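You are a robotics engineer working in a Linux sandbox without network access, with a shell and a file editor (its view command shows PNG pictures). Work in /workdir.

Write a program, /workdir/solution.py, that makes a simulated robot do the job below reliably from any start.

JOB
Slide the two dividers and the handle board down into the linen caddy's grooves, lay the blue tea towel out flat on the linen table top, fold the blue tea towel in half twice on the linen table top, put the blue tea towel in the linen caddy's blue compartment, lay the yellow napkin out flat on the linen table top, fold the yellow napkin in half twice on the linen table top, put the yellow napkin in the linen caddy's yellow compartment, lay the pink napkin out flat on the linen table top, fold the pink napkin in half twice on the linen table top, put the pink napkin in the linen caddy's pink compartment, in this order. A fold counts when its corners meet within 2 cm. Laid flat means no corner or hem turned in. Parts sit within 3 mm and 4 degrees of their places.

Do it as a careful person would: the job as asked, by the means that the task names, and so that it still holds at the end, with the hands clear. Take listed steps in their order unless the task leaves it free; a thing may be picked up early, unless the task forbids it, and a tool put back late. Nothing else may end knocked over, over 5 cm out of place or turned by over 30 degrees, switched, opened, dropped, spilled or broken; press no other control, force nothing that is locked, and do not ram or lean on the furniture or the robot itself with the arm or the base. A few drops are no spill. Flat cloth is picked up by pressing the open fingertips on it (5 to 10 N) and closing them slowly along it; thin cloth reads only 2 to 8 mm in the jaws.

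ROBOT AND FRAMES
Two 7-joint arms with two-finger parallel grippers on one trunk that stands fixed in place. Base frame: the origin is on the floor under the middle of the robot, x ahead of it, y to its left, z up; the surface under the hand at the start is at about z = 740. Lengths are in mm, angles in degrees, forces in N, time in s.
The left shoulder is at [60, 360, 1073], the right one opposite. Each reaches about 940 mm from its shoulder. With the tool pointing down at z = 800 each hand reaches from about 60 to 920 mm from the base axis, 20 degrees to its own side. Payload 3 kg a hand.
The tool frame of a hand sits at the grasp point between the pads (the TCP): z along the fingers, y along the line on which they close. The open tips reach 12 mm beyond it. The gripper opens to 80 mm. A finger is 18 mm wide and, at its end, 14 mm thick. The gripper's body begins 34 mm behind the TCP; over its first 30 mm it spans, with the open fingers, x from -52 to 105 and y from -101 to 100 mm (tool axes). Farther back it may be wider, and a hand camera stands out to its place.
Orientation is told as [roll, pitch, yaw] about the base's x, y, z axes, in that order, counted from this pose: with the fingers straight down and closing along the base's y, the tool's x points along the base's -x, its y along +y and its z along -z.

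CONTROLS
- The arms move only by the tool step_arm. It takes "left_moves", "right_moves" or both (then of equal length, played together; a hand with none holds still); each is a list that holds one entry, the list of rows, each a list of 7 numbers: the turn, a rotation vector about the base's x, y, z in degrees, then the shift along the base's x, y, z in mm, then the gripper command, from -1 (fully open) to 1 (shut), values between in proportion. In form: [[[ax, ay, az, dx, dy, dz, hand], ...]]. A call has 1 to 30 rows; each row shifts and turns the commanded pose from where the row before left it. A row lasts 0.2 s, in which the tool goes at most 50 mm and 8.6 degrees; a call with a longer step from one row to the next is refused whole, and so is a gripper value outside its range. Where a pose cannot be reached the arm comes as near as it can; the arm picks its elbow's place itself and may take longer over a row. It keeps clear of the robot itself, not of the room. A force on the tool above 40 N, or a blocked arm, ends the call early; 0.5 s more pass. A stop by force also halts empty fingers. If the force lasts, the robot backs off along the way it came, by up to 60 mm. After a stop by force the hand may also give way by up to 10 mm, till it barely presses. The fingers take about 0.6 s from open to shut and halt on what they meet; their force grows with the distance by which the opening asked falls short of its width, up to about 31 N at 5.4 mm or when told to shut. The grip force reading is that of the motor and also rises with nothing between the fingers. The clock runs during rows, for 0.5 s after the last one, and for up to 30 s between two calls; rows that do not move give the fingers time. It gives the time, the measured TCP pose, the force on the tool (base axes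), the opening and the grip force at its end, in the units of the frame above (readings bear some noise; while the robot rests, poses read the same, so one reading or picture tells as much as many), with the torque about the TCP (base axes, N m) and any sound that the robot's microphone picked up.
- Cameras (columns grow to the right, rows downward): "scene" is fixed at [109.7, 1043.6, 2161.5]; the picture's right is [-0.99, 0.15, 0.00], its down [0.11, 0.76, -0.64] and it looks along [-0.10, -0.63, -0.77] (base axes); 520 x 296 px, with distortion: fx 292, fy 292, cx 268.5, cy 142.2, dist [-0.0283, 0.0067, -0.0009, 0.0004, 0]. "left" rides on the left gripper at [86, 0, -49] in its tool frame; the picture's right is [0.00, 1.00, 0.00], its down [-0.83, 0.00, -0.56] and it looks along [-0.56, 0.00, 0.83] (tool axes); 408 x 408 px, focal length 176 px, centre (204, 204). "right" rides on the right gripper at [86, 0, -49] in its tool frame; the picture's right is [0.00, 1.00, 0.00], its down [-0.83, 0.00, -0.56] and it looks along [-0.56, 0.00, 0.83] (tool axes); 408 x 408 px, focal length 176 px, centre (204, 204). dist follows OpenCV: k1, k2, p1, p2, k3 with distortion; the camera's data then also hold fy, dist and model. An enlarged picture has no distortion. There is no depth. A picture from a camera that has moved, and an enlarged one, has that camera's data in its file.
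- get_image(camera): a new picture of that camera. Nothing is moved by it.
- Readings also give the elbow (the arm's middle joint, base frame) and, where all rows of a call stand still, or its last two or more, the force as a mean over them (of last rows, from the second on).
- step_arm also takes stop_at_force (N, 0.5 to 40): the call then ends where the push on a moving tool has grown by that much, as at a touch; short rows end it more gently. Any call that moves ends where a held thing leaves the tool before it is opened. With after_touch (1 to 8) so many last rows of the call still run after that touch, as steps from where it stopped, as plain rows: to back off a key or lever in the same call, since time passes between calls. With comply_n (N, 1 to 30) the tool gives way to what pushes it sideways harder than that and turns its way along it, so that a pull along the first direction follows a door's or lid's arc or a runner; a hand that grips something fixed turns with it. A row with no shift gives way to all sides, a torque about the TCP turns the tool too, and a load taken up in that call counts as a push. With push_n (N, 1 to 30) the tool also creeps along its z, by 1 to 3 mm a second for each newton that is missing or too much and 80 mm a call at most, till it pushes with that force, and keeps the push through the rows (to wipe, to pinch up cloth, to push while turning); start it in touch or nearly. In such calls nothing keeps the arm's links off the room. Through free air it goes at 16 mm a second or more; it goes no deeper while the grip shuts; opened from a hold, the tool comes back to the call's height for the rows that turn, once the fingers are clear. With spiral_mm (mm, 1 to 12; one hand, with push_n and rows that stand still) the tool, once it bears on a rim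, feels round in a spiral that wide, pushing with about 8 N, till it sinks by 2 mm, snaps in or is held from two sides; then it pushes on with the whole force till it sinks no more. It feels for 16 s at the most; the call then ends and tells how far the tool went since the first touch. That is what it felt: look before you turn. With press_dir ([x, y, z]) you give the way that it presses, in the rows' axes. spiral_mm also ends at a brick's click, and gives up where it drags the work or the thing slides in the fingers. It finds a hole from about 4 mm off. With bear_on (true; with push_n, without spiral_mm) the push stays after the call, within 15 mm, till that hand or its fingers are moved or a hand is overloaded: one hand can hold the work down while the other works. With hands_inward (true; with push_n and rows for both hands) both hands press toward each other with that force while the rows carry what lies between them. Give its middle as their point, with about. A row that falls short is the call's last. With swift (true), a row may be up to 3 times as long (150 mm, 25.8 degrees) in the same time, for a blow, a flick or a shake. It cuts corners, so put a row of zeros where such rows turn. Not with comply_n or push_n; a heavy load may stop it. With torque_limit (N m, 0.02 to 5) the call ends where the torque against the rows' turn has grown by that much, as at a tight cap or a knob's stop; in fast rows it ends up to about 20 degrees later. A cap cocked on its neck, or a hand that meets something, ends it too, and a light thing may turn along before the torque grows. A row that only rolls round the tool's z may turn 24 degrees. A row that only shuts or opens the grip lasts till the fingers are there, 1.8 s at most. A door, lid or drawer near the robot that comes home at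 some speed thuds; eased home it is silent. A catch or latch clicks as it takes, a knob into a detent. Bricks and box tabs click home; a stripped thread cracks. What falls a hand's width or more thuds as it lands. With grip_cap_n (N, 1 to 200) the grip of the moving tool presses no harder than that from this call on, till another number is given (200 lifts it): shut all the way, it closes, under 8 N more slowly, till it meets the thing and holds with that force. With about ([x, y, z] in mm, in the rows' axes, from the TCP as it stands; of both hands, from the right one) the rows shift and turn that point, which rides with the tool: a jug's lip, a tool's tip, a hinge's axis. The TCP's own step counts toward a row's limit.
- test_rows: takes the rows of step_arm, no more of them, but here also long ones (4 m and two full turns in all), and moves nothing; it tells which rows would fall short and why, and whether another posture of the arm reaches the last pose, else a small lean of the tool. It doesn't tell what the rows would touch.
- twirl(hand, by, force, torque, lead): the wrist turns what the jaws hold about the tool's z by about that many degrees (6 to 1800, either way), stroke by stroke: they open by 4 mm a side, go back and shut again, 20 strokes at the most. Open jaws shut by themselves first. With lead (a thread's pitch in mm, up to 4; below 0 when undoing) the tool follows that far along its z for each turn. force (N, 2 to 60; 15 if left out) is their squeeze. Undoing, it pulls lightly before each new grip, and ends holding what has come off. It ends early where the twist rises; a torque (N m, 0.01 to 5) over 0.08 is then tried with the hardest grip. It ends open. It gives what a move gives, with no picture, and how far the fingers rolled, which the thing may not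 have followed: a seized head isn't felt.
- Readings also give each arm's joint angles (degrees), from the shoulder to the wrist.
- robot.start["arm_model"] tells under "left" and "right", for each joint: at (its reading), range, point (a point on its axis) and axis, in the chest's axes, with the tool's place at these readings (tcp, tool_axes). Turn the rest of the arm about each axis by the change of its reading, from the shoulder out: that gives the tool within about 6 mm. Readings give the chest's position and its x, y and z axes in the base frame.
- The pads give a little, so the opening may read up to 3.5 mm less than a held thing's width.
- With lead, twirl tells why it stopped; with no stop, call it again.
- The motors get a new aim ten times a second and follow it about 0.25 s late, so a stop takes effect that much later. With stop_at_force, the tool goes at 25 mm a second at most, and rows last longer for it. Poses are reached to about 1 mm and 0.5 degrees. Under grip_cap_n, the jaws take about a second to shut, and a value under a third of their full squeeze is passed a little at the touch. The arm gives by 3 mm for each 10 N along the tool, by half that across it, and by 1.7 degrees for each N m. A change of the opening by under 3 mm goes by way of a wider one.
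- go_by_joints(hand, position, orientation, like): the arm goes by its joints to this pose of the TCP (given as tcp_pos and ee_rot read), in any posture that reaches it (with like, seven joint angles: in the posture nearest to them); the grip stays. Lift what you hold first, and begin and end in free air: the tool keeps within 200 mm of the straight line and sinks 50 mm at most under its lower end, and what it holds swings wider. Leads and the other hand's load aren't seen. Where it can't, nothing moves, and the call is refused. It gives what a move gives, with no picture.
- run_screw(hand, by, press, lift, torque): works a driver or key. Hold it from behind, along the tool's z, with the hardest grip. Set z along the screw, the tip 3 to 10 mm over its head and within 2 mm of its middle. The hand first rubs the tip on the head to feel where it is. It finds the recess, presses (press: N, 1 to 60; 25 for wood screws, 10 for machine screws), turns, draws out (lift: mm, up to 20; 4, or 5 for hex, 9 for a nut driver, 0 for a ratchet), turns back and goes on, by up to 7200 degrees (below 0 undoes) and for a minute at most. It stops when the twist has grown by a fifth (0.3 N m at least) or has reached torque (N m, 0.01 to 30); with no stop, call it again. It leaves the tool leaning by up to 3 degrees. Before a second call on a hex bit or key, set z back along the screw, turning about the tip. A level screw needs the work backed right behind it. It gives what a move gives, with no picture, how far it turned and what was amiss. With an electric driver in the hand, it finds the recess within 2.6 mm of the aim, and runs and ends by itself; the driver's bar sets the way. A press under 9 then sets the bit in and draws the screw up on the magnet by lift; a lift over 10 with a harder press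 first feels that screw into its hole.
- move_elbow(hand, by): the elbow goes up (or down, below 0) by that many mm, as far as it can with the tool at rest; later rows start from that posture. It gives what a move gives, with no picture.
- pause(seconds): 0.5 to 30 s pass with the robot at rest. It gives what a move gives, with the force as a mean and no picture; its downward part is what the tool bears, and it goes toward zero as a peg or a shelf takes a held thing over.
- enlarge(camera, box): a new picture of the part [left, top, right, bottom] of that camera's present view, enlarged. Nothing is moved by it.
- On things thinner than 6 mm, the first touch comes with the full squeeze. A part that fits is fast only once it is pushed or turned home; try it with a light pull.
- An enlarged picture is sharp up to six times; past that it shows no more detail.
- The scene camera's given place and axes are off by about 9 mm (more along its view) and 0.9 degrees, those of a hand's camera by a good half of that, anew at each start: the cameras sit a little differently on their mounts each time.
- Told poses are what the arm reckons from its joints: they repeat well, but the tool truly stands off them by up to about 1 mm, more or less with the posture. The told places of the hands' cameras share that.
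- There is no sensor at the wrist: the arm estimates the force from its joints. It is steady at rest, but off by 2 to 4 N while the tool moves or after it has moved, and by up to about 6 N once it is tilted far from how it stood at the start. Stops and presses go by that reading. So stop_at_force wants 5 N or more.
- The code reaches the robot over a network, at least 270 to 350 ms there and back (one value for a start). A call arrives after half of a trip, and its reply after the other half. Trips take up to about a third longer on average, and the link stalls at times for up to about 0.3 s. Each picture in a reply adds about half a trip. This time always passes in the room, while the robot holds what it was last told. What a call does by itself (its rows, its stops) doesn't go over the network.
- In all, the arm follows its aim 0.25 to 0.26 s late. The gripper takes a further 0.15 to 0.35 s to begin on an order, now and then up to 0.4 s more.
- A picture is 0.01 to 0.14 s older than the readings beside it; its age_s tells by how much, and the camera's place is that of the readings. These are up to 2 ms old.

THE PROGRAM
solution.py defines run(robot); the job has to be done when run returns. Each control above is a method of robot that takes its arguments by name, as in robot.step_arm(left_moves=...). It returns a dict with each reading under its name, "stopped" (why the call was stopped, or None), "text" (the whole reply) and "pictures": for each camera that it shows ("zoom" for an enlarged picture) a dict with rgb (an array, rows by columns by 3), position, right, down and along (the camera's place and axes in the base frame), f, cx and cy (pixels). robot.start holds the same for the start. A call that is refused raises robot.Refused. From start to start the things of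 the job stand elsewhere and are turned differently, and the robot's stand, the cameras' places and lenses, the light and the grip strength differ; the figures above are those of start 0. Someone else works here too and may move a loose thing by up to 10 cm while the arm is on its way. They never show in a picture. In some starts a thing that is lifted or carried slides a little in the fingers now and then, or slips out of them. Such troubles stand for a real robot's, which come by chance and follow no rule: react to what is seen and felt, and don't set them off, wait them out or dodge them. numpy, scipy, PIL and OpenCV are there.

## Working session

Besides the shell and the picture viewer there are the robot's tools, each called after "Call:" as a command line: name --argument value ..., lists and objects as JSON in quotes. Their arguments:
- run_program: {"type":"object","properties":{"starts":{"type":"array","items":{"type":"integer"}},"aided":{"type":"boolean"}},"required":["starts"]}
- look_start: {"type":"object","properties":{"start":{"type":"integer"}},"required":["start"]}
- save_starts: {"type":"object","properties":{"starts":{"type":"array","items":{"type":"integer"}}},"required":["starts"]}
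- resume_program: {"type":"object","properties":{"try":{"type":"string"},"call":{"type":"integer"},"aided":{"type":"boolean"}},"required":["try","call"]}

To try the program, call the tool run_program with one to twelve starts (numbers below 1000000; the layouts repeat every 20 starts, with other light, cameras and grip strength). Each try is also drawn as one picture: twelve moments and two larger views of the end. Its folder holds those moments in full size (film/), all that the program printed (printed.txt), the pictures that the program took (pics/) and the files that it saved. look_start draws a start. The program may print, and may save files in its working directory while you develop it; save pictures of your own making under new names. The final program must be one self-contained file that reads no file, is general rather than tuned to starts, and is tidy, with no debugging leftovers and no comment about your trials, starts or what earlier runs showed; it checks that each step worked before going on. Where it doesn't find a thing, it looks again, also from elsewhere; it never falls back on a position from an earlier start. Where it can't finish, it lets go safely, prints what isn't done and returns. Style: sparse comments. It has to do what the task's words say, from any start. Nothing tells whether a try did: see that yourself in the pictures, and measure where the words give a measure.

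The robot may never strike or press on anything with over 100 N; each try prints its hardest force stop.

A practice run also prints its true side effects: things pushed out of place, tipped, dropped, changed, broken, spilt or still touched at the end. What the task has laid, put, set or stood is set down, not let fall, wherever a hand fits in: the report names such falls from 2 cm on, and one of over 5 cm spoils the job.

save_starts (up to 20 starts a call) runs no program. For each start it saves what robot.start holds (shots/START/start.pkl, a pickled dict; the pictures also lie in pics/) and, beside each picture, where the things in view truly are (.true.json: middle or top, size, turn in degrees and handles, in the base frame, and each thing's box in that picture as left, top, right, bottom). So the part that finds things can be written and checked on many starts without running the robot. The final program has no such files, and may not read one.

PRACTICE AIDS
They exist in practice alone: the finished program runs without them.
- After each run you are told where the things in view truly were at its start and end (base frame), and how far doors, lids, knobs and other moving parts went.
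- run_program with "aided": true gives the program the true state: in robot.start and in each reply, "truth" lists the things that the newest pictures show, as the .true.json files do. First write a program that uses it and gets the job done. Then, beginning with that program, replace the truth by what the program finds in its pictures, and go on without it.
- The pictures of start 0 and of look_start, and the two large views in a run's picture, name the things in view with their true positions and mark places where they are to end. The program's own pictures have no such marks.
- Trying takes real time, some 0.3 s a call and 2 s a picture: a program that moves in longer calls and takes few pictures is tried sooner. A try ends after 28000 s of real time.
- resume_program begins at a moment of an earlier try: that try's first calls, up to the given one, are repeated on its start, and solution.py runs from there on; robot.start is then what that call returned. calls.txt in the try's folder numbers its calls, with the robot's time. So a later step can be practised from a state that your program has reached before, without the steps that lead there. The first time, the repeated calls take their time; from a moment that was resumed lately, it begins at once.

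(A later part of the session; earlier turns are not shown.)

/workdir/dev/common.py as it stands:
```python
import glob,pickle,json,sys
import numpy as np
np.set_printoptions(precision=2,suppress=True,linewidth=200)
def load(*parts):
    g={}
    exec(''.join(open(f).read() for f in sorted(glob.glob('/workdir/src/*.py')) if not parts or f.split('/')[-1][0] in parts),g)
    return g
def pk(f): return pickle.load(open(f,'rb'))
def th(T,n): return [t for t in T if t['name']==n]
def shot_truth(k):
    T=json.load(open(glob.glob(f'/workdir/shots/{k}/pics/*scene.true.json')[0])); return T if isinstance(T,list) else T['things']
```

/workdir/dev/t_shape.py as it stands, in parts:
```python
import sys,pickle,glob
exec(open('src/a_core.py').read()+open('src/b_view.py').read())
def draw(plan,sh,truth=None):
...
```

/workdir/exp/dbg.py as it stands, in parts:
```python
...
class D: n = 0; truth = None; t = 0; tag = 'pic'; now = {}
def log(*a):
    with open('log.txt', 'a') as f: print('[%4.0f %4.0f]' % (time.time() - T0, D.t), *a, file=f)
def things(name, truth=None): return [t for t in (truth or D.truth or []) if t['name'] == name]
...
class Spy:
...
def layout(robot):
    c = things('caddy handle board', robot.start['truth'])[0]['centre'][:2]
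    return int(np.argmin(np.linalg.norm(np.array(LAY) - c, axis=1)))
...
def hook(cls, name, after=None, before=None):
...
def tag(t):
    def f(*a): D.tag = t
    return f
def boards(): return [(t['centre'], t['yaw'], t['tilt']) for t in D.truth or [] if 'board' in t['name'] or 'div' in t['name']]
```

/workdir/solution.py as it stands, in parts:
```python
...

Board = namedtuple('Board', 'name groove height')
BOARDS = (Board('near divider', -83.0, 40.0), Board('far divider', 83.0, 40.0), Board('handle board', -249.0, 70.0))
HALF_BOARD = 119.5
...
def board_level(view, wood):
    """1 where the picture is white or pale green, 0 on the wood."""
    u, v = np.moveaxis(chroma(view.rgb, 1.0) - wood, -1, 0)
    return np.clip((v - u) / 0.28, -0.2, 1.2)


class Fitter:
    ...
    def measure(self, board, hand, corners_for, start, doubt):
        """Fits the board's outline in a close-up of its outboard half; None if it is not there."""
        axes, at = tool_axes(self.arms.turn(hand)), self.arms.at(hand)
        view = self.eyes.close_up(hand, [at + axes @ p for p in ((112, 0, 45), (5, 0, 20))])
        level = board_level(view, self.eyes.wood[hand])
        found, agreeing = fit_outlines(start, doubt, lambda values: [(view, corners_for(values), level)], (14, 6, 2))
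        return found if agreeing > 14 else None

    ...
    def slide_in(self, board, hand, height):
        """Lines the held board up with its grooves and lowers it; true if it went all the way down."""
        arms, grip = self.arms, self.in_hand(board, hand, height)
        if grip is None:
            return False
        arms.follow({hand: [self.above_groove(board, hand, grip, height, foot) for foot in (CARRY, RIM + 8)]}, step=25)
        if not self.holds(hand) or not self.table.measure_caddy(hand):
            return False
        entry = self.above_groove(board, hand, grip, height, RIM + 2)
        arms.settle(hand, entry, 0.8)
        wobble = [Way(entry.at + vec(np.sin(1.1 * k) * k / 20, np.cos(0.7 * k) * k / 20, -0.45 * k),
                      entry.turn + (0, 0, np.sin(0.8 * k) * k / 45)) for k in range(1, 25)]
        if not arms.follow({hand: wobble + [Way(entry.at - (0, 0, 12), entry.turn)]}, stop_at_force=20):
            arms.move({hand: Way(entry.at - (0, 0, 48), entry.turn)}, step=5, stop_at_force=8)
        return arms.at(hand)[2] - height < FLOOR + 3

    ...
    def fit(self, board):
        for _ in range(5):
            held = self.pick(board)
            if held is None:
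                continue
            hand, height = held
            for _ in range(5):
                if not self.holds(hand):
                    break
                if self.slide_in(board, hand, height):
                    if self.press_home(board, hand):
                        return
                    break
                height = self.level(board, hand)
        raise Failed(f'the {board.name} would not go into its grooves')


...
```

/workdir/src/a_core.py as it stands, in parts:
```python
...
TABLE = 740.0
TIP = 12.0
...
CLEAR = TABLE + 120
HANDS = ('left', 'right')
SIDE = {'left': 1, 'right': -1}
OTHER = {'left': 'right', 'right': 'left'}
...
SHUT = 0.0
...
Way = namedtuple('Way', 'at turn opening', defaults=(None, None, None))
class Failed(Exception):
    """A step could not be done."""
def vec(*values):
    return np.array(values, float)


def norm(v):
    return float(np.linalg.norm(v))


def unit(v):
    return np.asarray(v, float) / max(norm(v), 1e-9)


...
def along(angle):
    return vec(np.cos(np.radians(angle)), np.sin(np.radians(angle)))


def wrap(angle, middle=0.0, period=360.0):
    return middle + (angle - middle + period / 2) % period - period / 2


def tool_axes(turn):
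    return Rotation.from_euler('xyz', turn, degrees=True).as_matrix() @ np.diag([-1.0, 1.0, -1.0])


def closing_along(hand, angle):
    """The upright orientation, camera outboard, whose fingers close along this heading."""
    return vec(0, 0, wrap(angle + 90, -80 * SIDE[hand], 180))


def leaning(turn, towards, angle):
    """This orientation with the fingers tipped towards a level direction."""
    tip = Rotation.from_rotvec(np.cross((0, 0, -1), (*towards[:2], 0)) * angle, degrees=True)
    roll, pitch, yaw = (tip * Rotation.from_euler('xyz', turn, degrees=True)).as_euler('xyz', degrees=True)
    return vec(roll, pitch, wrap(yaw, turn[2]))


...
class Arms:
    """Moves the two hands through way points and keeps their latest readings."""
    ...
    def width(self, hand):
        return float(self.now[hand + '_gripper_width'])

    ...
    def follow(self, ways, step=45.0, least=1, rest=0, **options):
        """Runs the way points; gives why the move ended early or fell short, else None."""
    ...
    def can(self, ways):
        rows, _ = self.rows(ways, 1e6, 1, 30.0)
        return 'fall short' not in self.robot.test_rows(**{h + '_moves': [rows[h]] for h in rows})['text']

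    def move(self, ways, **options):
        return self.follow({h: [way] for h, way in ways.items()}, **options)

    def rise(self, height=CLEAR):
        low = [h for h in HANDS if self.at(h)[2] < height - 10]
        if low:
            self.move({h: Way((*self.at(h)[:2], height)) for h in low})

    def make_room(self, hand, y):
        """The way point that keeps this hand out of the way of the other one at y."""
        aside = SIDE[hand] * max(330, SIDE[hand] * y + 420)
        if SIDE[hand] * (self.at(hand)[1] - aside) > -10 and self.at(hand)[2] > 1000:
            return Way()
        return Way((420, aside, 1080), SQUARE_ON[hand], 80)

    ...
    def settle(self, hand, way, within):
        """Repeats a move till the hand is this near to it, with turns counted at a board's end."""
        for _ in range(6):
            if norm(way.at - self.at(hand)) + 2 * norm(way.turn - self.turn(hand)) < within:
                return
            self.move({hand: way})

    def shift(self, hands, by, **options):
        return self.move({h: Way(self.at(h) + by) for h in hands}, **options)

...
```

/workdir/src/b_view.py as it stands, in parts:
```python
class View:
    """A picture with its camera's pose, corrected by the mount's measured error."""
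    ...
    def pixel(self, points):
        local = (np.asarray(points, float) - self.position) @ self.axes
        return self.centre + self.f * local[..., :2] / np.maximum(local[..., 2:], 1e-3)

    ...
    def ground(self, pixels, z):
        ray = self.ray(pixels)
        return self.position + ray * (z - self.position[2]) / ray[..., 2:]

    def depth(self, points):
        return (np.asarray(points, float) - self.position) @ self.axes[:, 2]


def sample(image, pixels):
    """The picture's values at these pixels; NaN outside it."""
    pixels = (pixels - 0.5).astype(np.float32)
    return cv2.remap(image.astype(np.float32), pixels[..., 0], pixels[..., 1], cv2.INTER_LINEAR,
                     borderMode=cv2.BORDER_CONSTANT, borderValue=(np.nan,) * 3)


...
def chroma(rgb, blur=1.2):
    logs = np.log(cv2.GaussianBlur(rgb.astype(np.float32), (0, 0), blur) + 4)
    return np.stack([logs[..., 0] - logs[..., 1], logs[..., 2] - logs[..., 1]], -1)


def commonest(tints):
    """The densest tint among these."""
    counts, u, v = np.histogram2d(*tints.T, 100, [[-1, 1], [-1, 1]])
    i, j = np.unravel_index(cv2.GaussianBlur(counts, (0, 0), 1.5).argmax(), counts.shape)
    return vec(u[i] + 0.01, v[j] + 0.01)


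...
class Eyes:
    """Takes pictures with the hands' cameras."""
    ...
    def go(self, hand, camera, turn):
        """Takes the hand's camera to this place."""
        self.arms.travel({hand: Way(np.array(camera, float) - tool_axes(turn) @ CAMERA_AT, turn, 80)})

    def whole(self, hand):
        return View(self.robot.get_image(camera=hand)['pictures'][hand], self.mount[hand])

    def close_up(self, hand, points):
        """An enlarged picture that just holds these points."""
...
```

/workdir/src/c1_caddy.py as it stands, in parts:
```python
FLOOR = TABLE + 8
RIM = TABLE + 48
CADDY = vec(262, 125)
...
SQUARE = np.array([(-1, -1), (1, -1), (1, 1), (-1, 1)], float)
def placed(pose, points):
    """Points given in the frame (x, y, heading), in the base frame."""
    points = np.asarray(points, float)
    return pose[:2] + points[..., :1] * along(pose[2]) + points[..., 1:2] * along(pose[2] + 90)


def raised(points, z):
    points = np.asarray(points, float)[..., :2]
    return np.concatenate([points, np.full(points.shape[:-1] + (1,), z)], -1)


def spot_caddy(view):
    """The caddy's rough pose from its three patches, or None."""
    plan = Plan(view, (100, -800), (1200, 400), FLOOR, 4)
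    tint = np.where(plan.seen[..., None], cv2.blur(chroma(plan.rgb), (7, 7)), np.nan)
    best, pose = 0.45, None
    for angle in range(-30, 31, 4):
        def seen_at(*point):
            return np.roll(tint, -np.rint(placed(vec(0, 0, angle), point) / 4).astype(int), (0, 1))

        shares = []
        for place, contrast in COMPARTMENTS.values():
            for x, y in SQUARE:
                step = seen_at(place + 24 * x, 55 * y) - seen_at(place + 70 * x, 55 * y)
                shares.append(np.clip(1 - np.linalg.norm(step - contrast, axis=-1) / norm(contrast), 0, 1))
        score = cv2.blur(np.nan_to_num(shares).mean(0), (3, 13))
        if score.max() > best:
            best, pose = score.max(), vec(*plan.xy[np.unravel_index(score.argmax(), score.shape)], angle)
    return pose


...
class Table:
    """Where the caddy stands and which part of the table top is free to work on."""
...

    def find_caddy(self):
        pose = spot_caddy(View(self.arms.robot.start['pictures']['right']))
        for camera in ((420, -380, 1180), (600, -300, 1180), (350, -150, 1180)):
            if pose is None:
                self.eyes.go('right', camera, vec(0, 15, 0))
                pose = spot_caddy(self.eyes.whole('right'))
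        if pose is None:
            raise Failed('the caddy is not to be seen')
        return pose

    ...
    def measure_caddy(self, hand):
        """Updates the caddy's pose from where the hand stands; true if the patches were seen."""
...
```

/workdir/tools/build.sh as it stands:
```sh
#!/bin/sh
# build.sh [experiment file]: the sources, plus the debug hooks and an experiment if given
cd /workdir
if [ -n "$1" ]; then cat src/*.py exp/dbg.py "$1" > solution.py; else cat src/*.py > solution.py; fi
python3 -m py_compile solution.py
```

View /workdir/view/a.png

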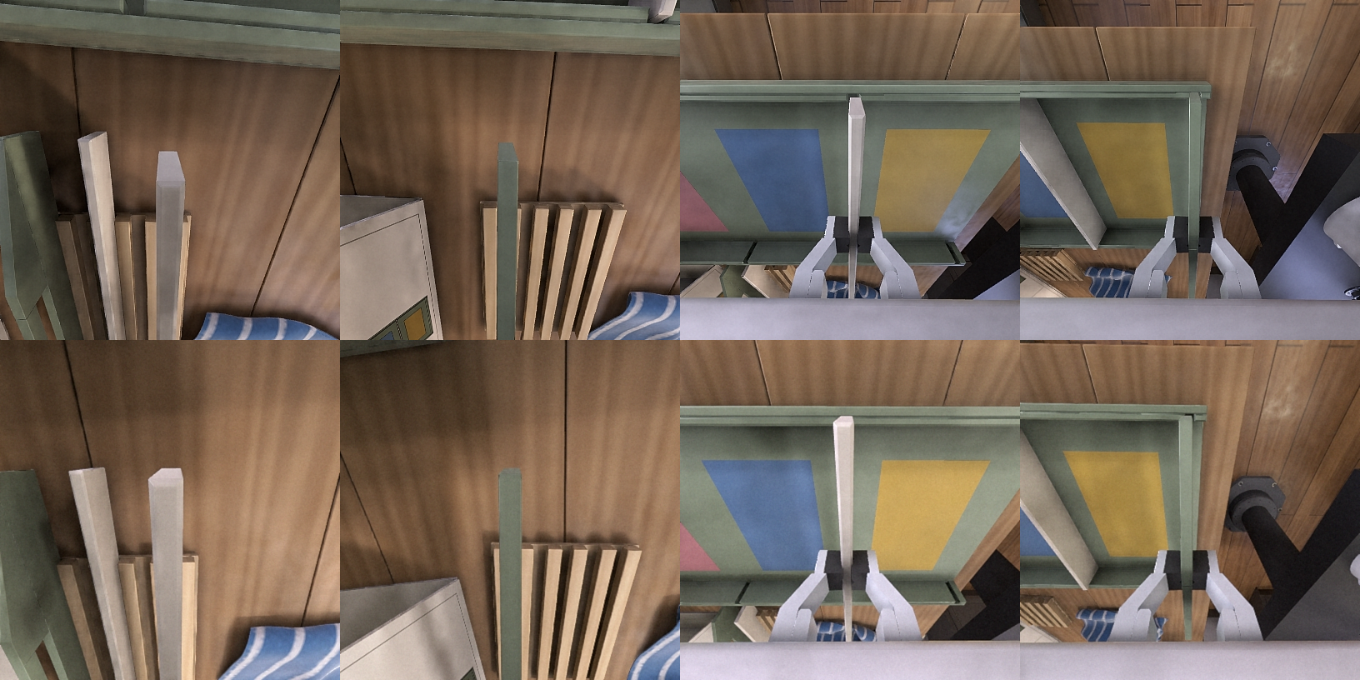

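```bash
cd /workdir
python3 - <<'E'
import re
s=open('src/b_view.py').read()
s=s.replace('''    def whole(self, hand):''','''    def aim(self, hand, camera, points, yaw):
        """A close-up of these points from this place."""
        sight = unit(np.mean(points, 0) - camera)
        self.go(hand, camera, leaning(vec(0, 15, yaw), unit(sight[:2]), np.degrees(np.arccos(-sight[2]))))
        return self.close_up(hand, points)

    def whole(self, hand):''')
s=s.replace('''def sample(image, pixels):''','''    def past_fingers(self):
        """Which pixels the hand's own fingers cannot cover."""
        rows = (np.arange(len(self.rgb)) - self.centre[1]) / self.f < 0.3
        return np.repeat(rows[:, None], self.rgb.shape[1], 1)


def sample(image, pixels):''').replace('''self.axes[:, 2]


    def past''','''self.axes[:, 2]

    def past''')
s=s.replace('''def commonest(tints):''','''def ramp(values, zero, one):
    return np.clip((values - zero) / (one - zero), 0, 1)


def commonest(tints):''')
open('src/b_view.py','w').write(s)

s=open('src/c1_caddy.py').read()
s=s.replace('''def spot_caddy(view):''','''def strung(*points):
    """Points every few mm along the line through these."""
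    return np.concatenate([np.linspace(a, b, int(norm(np.subtract(a, b)) / 4) + 2) for a, b in zip(points, points[1:])])


def touches(points, way, opening, margin=4.0):
    """True if the hand would touch the table or one of these points on its way in to this way point."""
    axes = tool_axes(way.turn)
    x, y, z = ((points - way.at) @ axes).T
    body = (x > -52 - margin) & (x < 105 + margin) & (np.abs(y) < 101 + margin) & (z < margin - 34)
    fingers = (np.abs(x) < 9 + margin) & (np.abs(y) < opening / 2 + 18 + margin - 0.3 * z) & (z < TIP + margin / 2)
    lowest = min((way.at + axes @ (a, b, -34))[2] for a in (-52, 105) for b in (-101, 101))
    return bool((body | fingers).any() or lowest < TABLE + margin)


def spot_caddy(view):''')
s=s.replace('''    def find_caddy(self):''','''    def fixtures(self):
        """Points along the top edges of the caddy and of the leaflet behind the work place."""
        rim = strung(*raised(placed(self.caddy, SQUARE[[0, 1, 2, 3, 0]] * CADDY), RIM))
        handle = strung(*raised(placed(self.caddy, [(CADDY[0] - 8, -100), (CADDY[0] - 8, 100)]), RIM + 30))
        leaflet = [strung((self.front + 495, self.right + 90, z), (self.front + 495, self.right + 560, z))
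                   for z in np.arange(TABLE, TABLE + 280, 20)]
        return np.concatenate([rim, handle, *leaflet])

    def find_caddy(self):''')
open('src/c1_caddy.py','w').write(s)
E
cat > src/c2_boards.py <<'E'


Board = namedtuple('Board', 'name groove height')
BOARDS = (Board('near divider', -83.0, 40.0), Board('far divider', 83.0, 40.0), Board('handle board', -249.0, 70.0))
HALF_BOARD = 119.5
WAIST = 20.0
IN_HOLDER = TABLE + 5
OFF_CENTRE = 45.0
CARRY = TABLE + 75

# A board's pose is its middle, WAIST above its foot, then its heading, pitch and roll.


def board_axes(poses):
    """The directions along a board, through it and up it."""
    return np.moveaxis(Rotation.from_euler('ZYX', np.asarray(poses)[..., 3:], degrees=True).as_matrix(), -1, 0)


def board_top(board, run):
    return np.interp(np.abs(run), (55, HALF_BOARD), (board.height, 40)) - WAIST


def board_corners(board, pose):
    runs = (-HALF_BOARD, HALF_BOARD, -55, 55)[:2 if board.height == 40 else 4]
    face = [(run, -WAIST) for run in runs[:2]] + [(run, board_top(board, run)) for run in runs]
    return pose[:3] + np.array([(run, side, up) for run, up in face for side in (-3, 3)]) @ board_axes(pose)


def board_edges(board, pose):
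    run = np.linspace(-HALF_BOARD, HALF_BOARD, 60)
    edges = [np.c_[run, 0 * run, up] for up in (board_top(board, run), 0 * run, 0 * run - WAIST)]
    return pose[:3] + np.concatenate(edges) @ board_axes(pose)


def upright(place, foot):
    return vec(place[0], place[1], foot + WAIST, place[2], 0, 0)


def board_level(view, wood):
    """1 where the picture is white or pale green, 0 on the wood."""
    u, v = np.moveaxis(chroma(view.rgb, 1.0) - wood, -1, 0)
    return np.clip((v - u) / 0.28, -0.2, 1.2)


def board_evidence(board, view, wood):
    """Where the picture has this board's colour."""
    u, v = np.moveaxis(chroma(view.rgb, 0.7) - wood, -1, 0)
    light = cv2.GaussianBlur(view.rgb[..., 1].astype(np.float32), (0, 0), 0.7)
    light /= np.median(light[np.hypot(u, v) <= np.percentile(np.hypot(u, v), 20)])
    towel = cv2.morphologyEx((v - u > 0.75).astype(np.uint8), cv2.MORPH_CLOSE, np.ones((9, 9)))
    pale = ramp(v - u, 0.08, 0.18) * ramp(v - u, 0.8, 0.65) * (1 - towel) * ramp(u + v, 0.25, 0.18)
    if board.height > 40:
        own = pale * ramp(u + v, 0.06, -0.06) * ramp(light, 2.0, 1.6)
    else:
        own = pale * (1 - ramp(u + v, -0.04, -0.1) * ramp(light, 2.0, 1.6)) * ramp(light, 0.6, 0.9)
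    return np.where(view.past_fingers(), own, np.nan)


def changes(view, before):
    """Where a picture differs from an earlier one taken from the same place."""
    rows, columns = np.indices(view.rgb.shape[:2]) + 0.5
    earlier = sample(before.rgb, before.pixel(view.ground(np.dstack([columns, rows]), FLOOR + 15)))
    now, then = (np.log(cv2.GaussianBlur(rgb.astype(np.float32), (0, 0), 0.9) + 8) for rgb in (view.rgb, earlier))
    step = np.nan_to_num(now - then)
    return ramp(np.abs(step - np.median(step, (0, 1))).max(-1), 0.04, 0.14)


def board_scores(board, poses, evidence):
    """How well boards in these poses fill the evidence of each view, with none just outside their outlines."""
    along_it, through, up = (axis[:, None] for axis in board_axes(poses))
    run = np.linspace(-112, 112, 12)[:, None]
    middle = poses[:, None, :3]
    foot, top = (middle + along_it * run + up * height for height in (-WAIST, board_top(board, run)))
    ends = np.concatenate([middle + along_it * end + up * height for end in (-126, 126) for height in (-14, 0, 14)], 1)
    scores = []
    for view, image in evidence:
        def seen(*points, unknown):
            return np.nan_to_num(sample(image, view.pixel(np.concatenate(points, 1))), nan=unknown).mean(1)

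        side = np.cross(along_it, view.position - middle)
        side /= np.linalg.norm(side, axis=-1, keepdims=True) * np.sign((side * up).sum(-1, keepdims=True) + 1e-9)
        thick = 3 * np.abs((side * through).sum(-1, keepdims=True))
        inside = seen(foot + side * (1.5 - thick), (2 * foot + top) / 3, top + side * (thick - 1.5), unknown=0.3)
        outside = seen(foot - side * (thick + 4), top + side * (thick + 4), unknown=0.2)
        scores.append(inside - 0.8 * outside - 0.2 * seen(ends, unknown=0.2))
    return np.mean(scores, 0)


def search_boards(board, evidence, low, high, standing):
    """Likely poses of such boards within the box, best first, each with its score."""
    random = np.random.default_rng(0)
    heights = [IN_HOLDER + 36] if standing else np.arange(TABLE + 4, RIM + 45, 6)
    cells = np.stack(np.meshgrid(np.arange(low[0], high[0], 3), np.arange(low[1], high[1], 3), heights), -1)
    cells = cells.reshape(len(cells), -1, 3)
    support = np.mean([np.nan_to_num(sample(image, view.pixel(cells)), nan=0.3) for view, image in evidence], 0)
    cells = cells[support > min(0.7, 0.75 * support.max())]
    if len(cells) < 10:
        return []
    first, second = cells[random.integers(len(cells), size=(2, 200000))]
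    span = np.linalg.norm(second - first, axis=1)
    first, second, span = (a[(span > 60) & (span < 235)][:6000] for a in (first, second, span))
    if not len(span):
        return []
    way = (second - first) / span[:, None]
    poses = np.c_[(first + second) / 2 + way * ((HALF_BOARD - span / 2) * random.uniform(-1, 1, len(span)))[:, None],
                  np.degrees(np.arctan2(way[:, 1], way[:, 0])), -np.degrees(np.arcsin(way[:, 2])),
                  random.choice((-90, -45, 0, 0, 45, 90), len(span))]
    spread = vec(1, 1, 1, 0.6, 0.6, 3)
    if standing:
        poses[:, [2, 4, 5]] = IN_HOLDER + WAIST, 0, 0
        spread *= (1, 1, 0, 1, 0, 0)

    def rated(poses):
        along_it, _, up = board_axes(poses)
        lowest = poses[:, 2] - HALF_BOARD * np.abs(along_it[:, 2]) - WAIST * np.abs(up[:, 2])
        outside = (poses[:, :2] < low) | (poses[:, :2] > high)
        return board_scores(board, poses, evidence) - 0.02 * np.maximum(TABLE - lowest, 0) - outside.any(1)

    poses = poses[np.argsort(-rated(poses))[:120]]
    for turn, size in enumerate(np.geomspace(6, 0.5, 36)):
        steps = random.normal(size=(len(poses), 24, 6)) * spread * size * (random.random((len(poses), 24, 6)) < 0.5)
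        steps[..., :3] += board_axes(poses)[0][:, None] * random.normal(size=(len(poses), 24, 1)) * 2 * size
        steps[:, 0] = 0
        tries = poses[:, None] + steps
        scores = rated(tries.reshape(-1, 6)).reshape(len(poses), -1)
        order = np.argsort(-scores.max(1))[:max(24, 120 - 12 * turn)]
        poses, scores = tries[order, scores.argmax(1)[order]], scores.max(1)[order]
    return list(zip(scores, poses))


def stands(pose):
    along_it, through, _ = board_axes(pose)
    return abs(along_it[2]) < 0.04 and abs(through[2]) < 0.2 and pose[2] < IN_HOLDER + WAIST + 6


class Fitter:
    """Takes the boards from wherever they are and slides them into their grooves."""

    def __init__(self, arms, eyes, table):
        self.arms, self.eyes, self.table = arms, eyes, table
        self.seated, self.waiting, self.before = [], [], None
        self.low = vec(table.front - 10, table.right - 290)
        self.high = vec(table.front + 500, table.right + 400)

    def survey(self):
        """Three views of the caddy and the table beside it."""
        (x, y), corners = (self.low + self.high) / 2, raised(self.low + (self.high - self.low) * (SQUARE + 1) / 2, FLOOR)
        stations = [((x - 170, y - 20, 1200), 0), ((min(x + 110, 690), y + 60, 1190), 0), ((x - 20, y - 200, 1200), 30)]
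        return [self.eyes.aim('right', vec(*camera), corners, yaw) for camera, yaw in stations]

    def standing_boards(self, board, views):
        evidence = [(view, board_evidence(board, view, self.eyes.wood['right'])) for view in views]
        found = []
        for _ in range(2 if board.height == 40 else 1):
            best = search_boards(board, evidence, (self.low[0], self.table.right + 60), self.high, True)[:1]
            if best and best[0][0] > 0.3:
                found.append(best[0][1])
                for view, image in evidence:
                    outline = cv2.convexHull(view.pixel(board_corners(board, found[-1])).astype(np.int32))
                    cv2.fillConvexPoly(image, outline, 0)
                    cv2.polylines(image, [outline], True, 0, 3)
        return sorted(found, key=lambda pose: pose[0])

    def find(self, board):
        """The board's pose: where the scene has changed since it was last handled, or else where it stands."""
        views = self.survey()
        if self.before is not None:
            evidence = [(view, board_evidence(board, view, self.eyes.wood['right']) * changes(view, before))
                        for view, before in zip(views, self.before)]
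            for score, pose in search_boards(board, evidence, self.low, self.high, False):
                if score > 0.25 and not (self.coincide(pose, self.origin) and not self.standing_at(board, views, pose)):
                    return pose
        found = self.standing_boards(board, views)
        if not found:
            return None
        if self.before is None:
            self.before, self.origin = views, found[0]
            self.waiting = [board_edges(board, pose) for pose in found[1:]]
            if board is not BOARDS[-1]:
                self.waiting += [board_edges(BOARDS[-1], pose) for pose in self.standing_boards(BOARDS[-1], views)]
        return found[0]

    def coincide(self, pose, other):
        return norm((pose - other)[:2]) < 25

    def standing_at(self, board, views, pose):
        return any(self.coincide(pose, other) for other in self.standing_boards(board, views))

    def obstacles(self):
        seated = [board_edges(board, upright(self.groove(board), FLOOR)) for board in self.seated]
        return np.concatenate([self.table.fixtures(), *seated, *self.waiting])

    def groove(self, board):
        return vec(*placed(self.table.caddy, (board.groove, 0)), self.table.caddy[2] + 90)

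    def bench(self):
        return vec(self.table.front + 65, self.table.right + 160, 90)

    def holds(self, hand, least=2, most=12):
        return least < self.arms.width(hand) < most

    def reaches(self, hand, stops):
        """Clears the other hand away if this one can go through these way points."""
        other = OTHER[hand]
        aside = self.arms.make_room(other, SIDE[other] * max(SIDE[other] * stop.at[1] for stop in stops))
        if not self.arms.can({hand: stops, other: [aside] * len(stops)}):
            return False
        self.arms.move({other: aside})
        return True

    def hold_at(self, hand, place, foot, height, lean=0.0, offset=OFF_CENTRE):
        """The way point at which this hand holds an upright board at this height over its foot."""
        turn = closing_along(hand, place[2] + 90)
        outboard = tool_axes(turn)[:, 0]
        turn = leaning(turn, along(wrap(place[2] + 90, 0, 180)), lean)
        return Way(vec(*place[:2], foot) + outboard * offset - tool_axes(turn)[:, 2] * height, turn)

    def choose_hold(self, board, place):
        """A hand that reaches both the board and its groove, how high it grips and how far it leans."""
        for lean in (0, 4, 8, 12):
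            for hand in ('right', 'left'):
                height = next((h for h in board.height - vec(10, 7, 4) if not touches(
                    self.obstacles(), self.hold_at(hand, place, IN_HOLDER, h, lean), 0, 3)), board.height - 1)
                stops = [self.hold_at(hand, place + (8, 0, 0), foot, height, lean) for foot in (CARRY, IN_HOLDER, CARRY)]
                stops += [self.hold_at(hand, self.groove(board) - (8, 0, 0), foot, height) for foot in (CARRY, FLOOR)]
                if self.reaches(hand, stops):
                    return hand, height, lean
        return None

    def measure(self, board, hand, corners_for, start, doubt):
        """Fits the board's outline in a close-up of its outboard half; None if it is not there."""
        axes, at = tool_axes(self.arms.turn(hand)), self.arms.at(hand)
        view = self.eyes.close_up(hand, [at + axes @ p for p in ((112, 0, 45), (5, 0, 20))])
        level = board_level(view, self.eyes.wood[hand])
        found, agreeing = fit_outlines(start, doubt, lambda values: [(view, corners_for(values), level)], (14, 6, 2))
        return found if agreeing > 14 else None

    def pick(self, board, pose, hand, height, lean):
        """Grips a standing board and lifts it; gives the grip's height over its foot, or None."""
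        arms, place = self.arms, pose[[0, 1, 3]]
        foot = TABLE if norm(place[:2] - self.bench()[:2]) < 60 else IN_HOLDER
        over = self.hold_at(hand, place, foot + 48, board.height - 1, lean)
        arms.follow({hand: [Way(over.at + (0, 0, 60), over.turn, 26), over]})
        place = self.measure(board, hand, lambda p: board_corners(board, upright(p, foot)), place, (10, 10, 4))
        if place is None:
            return None
        hold = self.hold_at(hand, place, foot, height, lean)
        arms.move({hand: Way(hold.at - tool_axes(hold.turn)[:, 2] * 30, hold.turn)})
        if not arms.move({hand: hold}, step=8, stop_at_force=12):
            arms.grip([hand], SHUT)
        height = arms.at(hand)[2] - foot
        if not self.holds(hand):
            arms.grip([hand], 26)
            return None
        arms.follow({hand: [Way(arms.at(hand) - tool_axes(hold.turn)[:, 2] * 25),
                            self.hold_at(hand, place, CARRY, height, lean)]}, step=12)
        return height

    def in_hand(self, board, hand, height):
        """The board's pose in the tool's frame, taken with y and z reversed."""
        axes, at = tool_axes(self.arms.turn(hand)) * (1, -1, -1), self.arms.at(hand)
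        return self.measure(board, hand, lambda p: at + board_corners(board, p) @ axes.T,
                            vec(-OFF_CENTRE, 0, WAIST - height, 0, 0, 0), (10, 0.7, 1, 0.4, 1, 0.4))

    def above_groove(self, board, hand, grip, foot):
        place = self.groove(board)
        turn = closing_along(hand, place[2] + 90) - (0, 0, grip[3])
        return Way(vec(*place[:2], foot + WAIST) - tool_axes(turn) @ (grip[:3] * (1, -1, -1)), turn)

    def slide_in(self, board, hand, height, stray):
        """Lines the held board up with its grooves and lowers it; true if it went all the way down."""
        arms, grip = self.arms, self.in_hand(board, hand, height)
        if grip is None or abs(grip[4]) > 2.5:
            return False
        arms.follow({hand: [self.above_groove(board, hand, grip, foot) for foot in (CARRY, RIM + 8)]}, step=25)
        if not self.holds(hand) or not self.table.measure_caddy(hand):
            return False
        entry = self.above_groove(board, hand, grip + stray, RIM + 2)
        arms.settle(hand, entry, 0.8)
        wobble = [Way(entry.at + vec(np.sin(1.1 * k) * k / 20, np.cos(0.7 * k) * k / 20, -0.45 * k),
                      entry.turn + (0, 0, np.sin(0.8 * k) * k / 45)) for k in range(1, 25)]
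        if not arms.follow({hand: wobble + [Way(entry.at - (0, 0, 12), entry.turn)]}, stop_at_force=20):
            arms.move({hand: Way(entry.at - (0, 0, 52), entry.turn)}, step=5, stop_at_force=8)
        return self.holds(hand) and arms.at(hand)[2] - entry.at[2] < FLOOR - RIM + 4

    def press_home(self, board, hand):
        """Lets go and presses on the board's top; true if that is where it belongs at both ends."""
        arms, top = self.arms, FLOOR + board.height + TIP
        arms.follow({hand: [Way(opening=26), Way((*arms.at(hand)[:2], top + 20))]}, step=15)
        heights = []
        for run in (45, -45):
            spot = placed(self.groove(board), (run, 0))
            arms.move({hand: Way((*spot, top + 15), None, SHUT)}, step=25, rest=2)
            arms.move({hand: Way((*spot, top - 8))}, step=4, stop_at_force=7)
            heights.append(arms.at(hand)[2] - top)
            arms.shift([hand], (0, 0, 15))
        arms.rise(TABLE + 150)
        return np.abs(heights).max() < 3.5

    def stand_on_bench(self, hand, height, offset=OFF_CENTRE):
        """Presses the held board's foot on the free table, so that it sits level; gives the grip's height."""
        arms = self.arms
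        arms.move({hand: Way((*arms.at(hand)[:2], max(arms.at(hand)[2], CARRY + 20 + height)))}, step=12)
        stops = [self.hold_at(hand, self.bench(), foot, height, 0, offset) for foot in (CARRY + 20, TABLE + 45, TABLE - 20)]
        arms.follow({hand: stops[:2]}, step=25)
        if self.holds(hand):
            arms.move({hand: stops[2]}, step=5, stop_at_force=8)
        return arms.at(hand)[2] - TABLE

    def let_go(self, hand, opening=30):
        self.arms.grip([hand], opening, rest=1)
        self.arms.shift([hand], -50 * tool_axes(self.arms.turn(hand))[:, 2], step=15)

    def rescue_grips(self, board, pose):
        """Grips on a fallen board, best first: hand, way point, opening, offset along the board and its up direction."""
        along_it, through, up = board_axes(pose)
        if board.height == 40 and up[2] < 0:
            up = -up
        grips = []
        for run in (55, -55, 75, -75, 35, -35, 95, -95, 0):
            top = board_top(board, run)
            flat = through * np.sign(through[2])
            for point, outward, opening in ((up * (top - 8), up, 34.0),
                                            (up * (top - WAIST) / 2 + flat * 8, flat, min(80, top + WAIST + 22))):
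                for hand in HANDS:
                    for sense in (1, -1):
                        axes = np.array([sense * along_it, np.cross(-outward, sense * along_it), -outward]).T
                        turn = Rotation.from_matrix(axes * (-1, 1, -1)).as_euler('xyz', degrees=True)
                        turn[2] = wrap(turn[2], -80 * SIDE[hand])
                        way = Way(pose[:3] + along_it * run + point, turn, opening)
                        cost = (2 * (1 - outward[2]) + abs(abs(run) - 55) / 100 + 0.5 * (run * sense < 30)
                                + abs(turn[2] + 80 * SIDE[hand]) / 400 - SIDE[hand] * way.at[1] / 3000)
                        if outward[2] > 0.55 and abs(turn[2] + 80 * SIDE[hand]) < 115:
                            grips.append((cost, hand, way, outward is up, run * sense, up))
        return [grip[1:] for grip in sorted(grips, key=lambda grip: grip[0])]

    def rescue(self, board, pose, skip):
        """Brings a board that lies, leans or stands out of reach to the free table, upright if it can."""
        arms, obstacles = self.arms, self.obstacles()
        for hand, way, edgewise, offset, up in self.rescue_grips(board, pose):
            back = Way(way.at - tool_axes(way.turn)[:, 2] * 45, way.turn, way.opening)
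            high = Way((*back.at[:2], max(CLEAR + 30, back.at[2] + 20)), way.turn, way.opening)
            if not touches(obstacles, way, way.opening, 3) and self.reaches(hand, [high, back, way]):
                skip -= 1
                if skip < 0:
                    break
        else:
            return
        arms.follow({hand: [high, back]})
        arms.move({hand: Way(way.at + tool_axes(way.turn)[:, 2] * 2)}, step=6, stop_at_force=7)
        arms.shift([hand], (0, 0, 1))
        arms.grip([hand], SHUT)
        if not (self.holds(hand) if edgewise else self.holds(hand, 30, 76)):
            return self.let_go(hand, way.opening)
        arms.shift([hand], (0, 0, 90), step=12)
        if not edgewise and offset >= 30:
            handed = self.hand_over(board, hand, offset, np.sign(tool_axes(way.turn)[:, 1] @ up))
            if handed:
                hand, offset, edgewise = OTHER[hand], handed, True
        if edgewise:
            self.stand_on_bench(hand, board_top(board, offset) + WAIST - 8, offset)
            return self.let_go(hand)
        stops = [self.hold_at(hand, self.bench(), z, TIP, 0, offset) for z in (CARRY + 30, TABLE + 30, TABLE - 5)]
        arms.follow({hand: stops[:2]}, step=25)
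        arms.move({hand: stops[2]}, step=5, stop_at_force=7)
        self.let_go(hand, way.opening)

    def hand_over(self, board, giver, offset, upward):
        """Passes a board held flat to the other hand, which takes its top edge; gives that grip's offset, or None."""
        arms, taker, side = self.arms, OTHER[giver], SIDE[giver]
        taken = max(OFF_CENTRE, 110 - offset)
        up = vec(0, -side, 1) / np.sqrt(2)
        for upward in (upward, -upward)[:2 if board.height == 40 else 1]:
            yaws = (0, 180 * side) if upward == -side else (-180 * side, 0)
            turns = [leaning(vec(0, 0, yaw), (0, toward), 45) for yaw, toward in zip(yaws, (-side, side))]
            (give_x, _, give_z), (take_x, _, take_z) = (tool_axes(turn).T for turn in turns)
            for x, y in ((150, 0), (190, 0), (150, 80), (150, -80), (110, 0), (230, 0)):
                middle = vec(self.table.front + x, max(y, self.table.right + 60), TABLE + 170)
                give = Way(middle + give_x * offset + up * (board_top(board, offset) - WAIST) / 2 - give_z * 8, turns[0])
                take = Way(middle + take_x * taken + up * (board_top(board, taken) - 8), turns[1], 40)
                ready = Way(take.at - take_z * 90, take.turn, 40)
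                away = Way(give.at - give_z * 70)
                if arms.can({giver: [give, Way(), away], taker: [ready, take, Way()]}):
                    arms.rise(TABLE + 170)
                    arms.move({giver: give, taker: ready}, step=30)
                    if self.holds(giver, 30, 76) and not arms.move({taker: take}, step=8, stop_at_force=8):
                        arms.grip([taker], SHUT)
                    if not self.holds(taker):
                        arms.follow({taker: [Way(opening=40), ready]})
                        arms.move({taker: arms.make_room(taker, self.bench()[1])})
                        return None
                    arms.follow({giver: [Way(opening=80), away]}, step=15)
                    arms.move({giver: arms.make_room(giver, self.bench()[1])})
                    return taken
        return None

    def fit(self, board):
        self.before = None
        strays = iter(np.random.default_rng(0).normal(size=(60, 6)) * (0.6, 0.6, 0, 0.25, 0, 0))
        stray, fumbles = np.zeros(6), 0
        for _ in range(12):
            pose = self.find(board)
            if pose is None:
                continue
            choice = self.choose_hold(board, pose[[0, 1, 3]]) if stands(pose) and pose[1] > self.table.right + 60 else None
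            if choice is None:
                self.rescue(board, pose, fumbles % 4)
                fumbles += 1
                continue
            hand, height, fumbles = choice[0], self.pick(board, pose, *choice), 0
            for _ in range(4):
                if height is None or not self.holds(hand):
                    break
                if self.slide_in(board, hand, height, stray):
                    if self.press_home(board, hand):
                        return self.seated.append(board)
                    break
                if self.holds(hand):
                    stray, height = next(strays), self.stand_on_bench(hand, height)
                    self.arms.shift([hand], (0, 0, CARRY - TABLE), step=15)
            if height is not None and self.holds(hand):
                self.stand_on_bench(hand, height)
                self.let_go(hand)
        raise Failed(f'the {board.name} would not go into its grooves')
E
cat > exp/g2.py <<'E'
def tb(board): return things('white divider' if board.height == 40 else 'caddy handle board')
def on_find(s, r, board):
    pickle.dump(dict(mount=s.eyes.mount, wood=s.eyes.wood, caddy=s.table.caddy, front=s.table.front), open('cal.pkl', 'wb'))
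    if r is None: return log('find', None, boards())
    t = min(tb(board), key=lambda t: norm(r[:3] - t['centre']), default=None)
    log('find', D.n, r, 'err', t and (r[:3] + board_axes(r)[2] * (board.height / 2 - 20) - t['centre'], t['yaw'], t['tilt']), 'wait', len(s.waiting))
hook(Fitter, 'find', on_find, tag('find')); hook(Fitter, 'choose_hold', lambda s, r, *a: log(r), tag('pre'))
hook(Fitter, 'in_hand', None, tag('held')); hook(Table, 'measure_caddy', lambda s, r, *a: log('caddy', r, s.caddy - D.c), tag('over'))
_fit = fit_outlines
def fit_outlines(*a):
    r = _fit(*a); D.agree = r[1]; return r
hook(Fitter, 'measure', lambda s, r, *a: log(D.tag, D.agree, r))
_slide = Fitter.slide_in
def slide(s, b, h, z, stray):
    if b not in D.dropped:
        D.dropped.append(b); k = D.rng.uniform(.1, 1); a = s.arms; to = s.hold_at(h, s.groove(b), CARRY, z)
        a.move({h: Way(a.at(h) + (to.at - a.at(h)) * k, a.turn(h) + (to.turn - a.turn(h)) * k + (D.rng.normal() * 0, D.rng.normal() * 5, D.rng.normal() * 4))}, step=25)
        a.move({h: Way(a.at(h) + unit(to.at - a.at(h) + 1e-3) * 30 * (k < .9), None, 20)}, least=4); log('DROP', round(k, 2)); return False
    r = _slide(s, b, h, z, stray); log('IN' if r else 'NOT IN', round(s.arms.at(h)[2] - z - FLOOR, 1), s.arms.width(h)); return r
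Fitter.slide_in = slide
hook(Fitter, 'stand_on_bench', lambda s, r, *a: log('bench', round(r, 1))); hook(Fitter, 'press_home', lambda s, r, *a: log('home', r))
hook(Fitter, 'hand_over', lambda s, r, *a: log('handover', a[1:], r)); hook(Fitter, 'let_go', None, lambda s, h, *a: log('let go', h, s.arms.width(h), s.arms.at(h)))
def run(robot):
    robot = Spy(robot); D.k = layout(robot); D.c = vec(*things("linen caddy's blue compartment")[0]['top'][:2], 0); D.tag = 'cal'; D.dropped = []; D.rng = np.random.default_rng(int(robot.start['pictures']['left']['rgb'].sum()))
    a = Arms(robot); eyes = Eyes(robot, a)
    try:
        T = Table(a, eyes); log('layout', D.k, T.caddy - D.c, round(T.front - D.c[0] + 297, 1), D.agree)
        F = Fitter(a, eyes, T)
        for b in BOARDS: F.fit(b)
    except Failed as e: log('FAILED', e)
    D.tag = 'end'; eyes.go('right', (D.c[0] - 100, D.c[1], 1130), vec(0, 15, 90)); eyes.whole('right'); log('END', [(np.array(c) - D.c).astype(int).tolist() + [y, t] for c, y, t in boards()])
E
tools/build.sh exp/g2.py
cat > dev/t_held.py <<'E'
from common import *
g=load('a','b','c'); globals().update(g)
import time
for d in sorted(glob.glob('/workdir/runs/017_*')):
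    c=pk(d+'/cal.pkl')
    for f in sorted(glob.glob(d+'/p*_held.pkl')):
        p=pk(f); h=p['hand']; v=View(p,c['mount'][h]); st=p['state']; at=np.array(st[h+'_tcp_pos']); axes=tool_axes(st[h+'_ee_rot'])*(1,-1,-1)
        T=[t for t in p['truth'] if 'board' in t['name'] or 'divi' in t['name']]; t=min(T,key=lambda t:norm(at-t['centre']))
        b=BOARDS[0 if 'div' in t['name'] else 2]; lev=board_level(v,c['wood'][h]); hh=39 if b.height==40 else 64
        r,n=fit_outlines(vec(-45,0,20-hh,0,0,0),(10,.7,1,.4,1,.4),lambda q:[(v,at+board_corners(b,q)@axes.T,lev)],(14,6,2))
        print(d[-2:],b.height,n,r-(0,0,20-hh,0,0,0),(np.array(t['centre'])-at)@axes-(0,0,b.height/2-hh),t['tilt'])
p=[pk(f) for f in sorted(glob.glob('/workdir/runs/017_start62/p*_find.pkl'))]; c=pk('/workdir/runs/017_start62/cal.pkl')
v=View(p[0],c['mount']['right']); t=time.time()
for st in (True,False):
    r=search_boards(BOARDS[0],[(v,board_evidence(BOARDS[0],v,c['wood']['right']))]*3,vec(330,-260),vec(830,80),st); print(r[0],time.time()-t)
print([t['centre'] for t in p[0]['truth'] if 'div' in t['name']])
E
cd dev; python3 t_held.py
```

```text
60 40.0 23 [-43.91   0.01   0.4   -0.63   0.65  -1.07] [-43.27   0.15  -0.52] 0
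60 40.0 29 [-45.83   0.11   0.45  -0.75   0.13   0.2 ] [-45.02   0.31   1.16] 0
60 70.0 32 [-43.71   0.25   7.08  -0.64   0.1   -1.05] [-42.88  -0.25   0.92] 4
62 40.0 27 [-44.38   2.     0.57   0.02  -0.62   0.33] [-43.06  -0.21   0.45] 0
62 40.0 28 [-45.64   2.74   0.51  -0.38  -1.08   0.3 ] [-43.52  -0.34   0.6 ] 1
62 70.0 44 [-44.6    0.89  -0.37   0.55   0.33   0.01] [-42.46   0.08   0.47] 0
64 40.0 30 [-45.16   0.29   0.46  -0.03   0.4   -0.39] [-45.81  -0.55   0.7 ] 1
64 40.0 27 [-45.43   0.33   0.41  -0.06   0.35  -0.4 ] [-45.62  -0.11   0.48] 1
64 70.0 41 [-45.05   0.17   0.01  -0.18   0.27  -0.38] [-44.87  -0.63   1.12] 0
64 70.0 42 [-45.14   0.52   2.82  -0.04  -0.4   -0.26] [-45.09   0.4    2.16] 0
65 40.0 30 [-44.16   0.87   2.88   0.52   0.67  -0.04] [-43.15  -0.5   -0.03] 0
65 40.0 27 [-44.61   1.14   4.46   0.39   0.27  -0.36] [-44.15  -0.43   0.68] 1
69 40.0 23 [-45.29   0.27   2.27  -0.    -0.36  -0.33] [-46.15  -0.66   0.88] 0
69 40.0 26 [-44.82   0.53   3.03  -0.19  -0.29  -0.58] [-45.92  -0.72   0.8 ] 1
69 40.0 26 [-46.9    0.33   2.39  -0.19   0.66  -0.45] [-46.8    0.07   4.  ] 4
69 70.0 41 [-45.81  -2.2    1.32  -0.8   -0.45   0.01] [-44.41   0.07  -0.3 ] 0
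70 40.0 27 [-45.43  -0.14   0.66   0.88  -0.58  -0.73] [-44.99   0.04  -0.04] 1
70 40.0 28 [-45.61   0.8    0.64   0.47  -0.01  -0.51] [-44.47  -0.33   0.32] 1
70 40.0 23 [-45.35  -0.52   0.32   0.78  -3.71  -0.1 ] [-45.01   0.06  -0.16] 1
70 40.0 27 [-46.45   0.8    0.79   0.51  -0.22  -0.43] [-44.6   -0.57   1.2 ] 1
70 70.0 40 [-44.35   1.71  -0.03   0.12  -0.47   0.05] [-43.33  -0.43   1.06] 8
73 40.0 29 [-44.94  -1.54   0.7    0.19  -1.8   -0.38] [-43.57   0.05  -1.15] 2
73 40.0 26 [-44.05  -1.1    5.55  -0.08  -0.45   0.57] [-43.67   0.25  -0.28] 0
77 40.0 30 [-44.86   0.27   0.57  -0.24  -0.62  -0.49] [-43.48   0.28   0.25] 1
77 40.0 30 [-46.35   0.38   0.36  -0.31  -0.51  -0.23] [-44.59  -0.47  -0.19] 1
77 70.0 41 [-45.42   0.46   0.76  -0.46  -0.56  -0.28] [-43.07   0.17   0.03] 0
(np.float64(0.9308316111564636), array([ 687.43, -170.2 ,  765.  ,  -86.33,    0.  ,    0.  ])) 0.9482457637786865
(np.float64(0.9922623038291931), array([ 686.56, -165.89,  768.44,   93.08,    2.12,   -1.11])) 1.7902207374572754
[[685.0, -167.0, 765.0], [723.0, -165.0, 765.0]]
```

```bash
cd /workdir; sed -i 's/(10, 0.7, 1, 0.4, 1, 0.4))/(10, 0.7, 0.15, 0.4, 0.6, 0.3))/; s/abs(grip\[4\]) > 2.5/abs(grip[4]) > 4/' src/c2_boards.py; tools/build.sh exp/g2.py
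```

```text
(no output)
```

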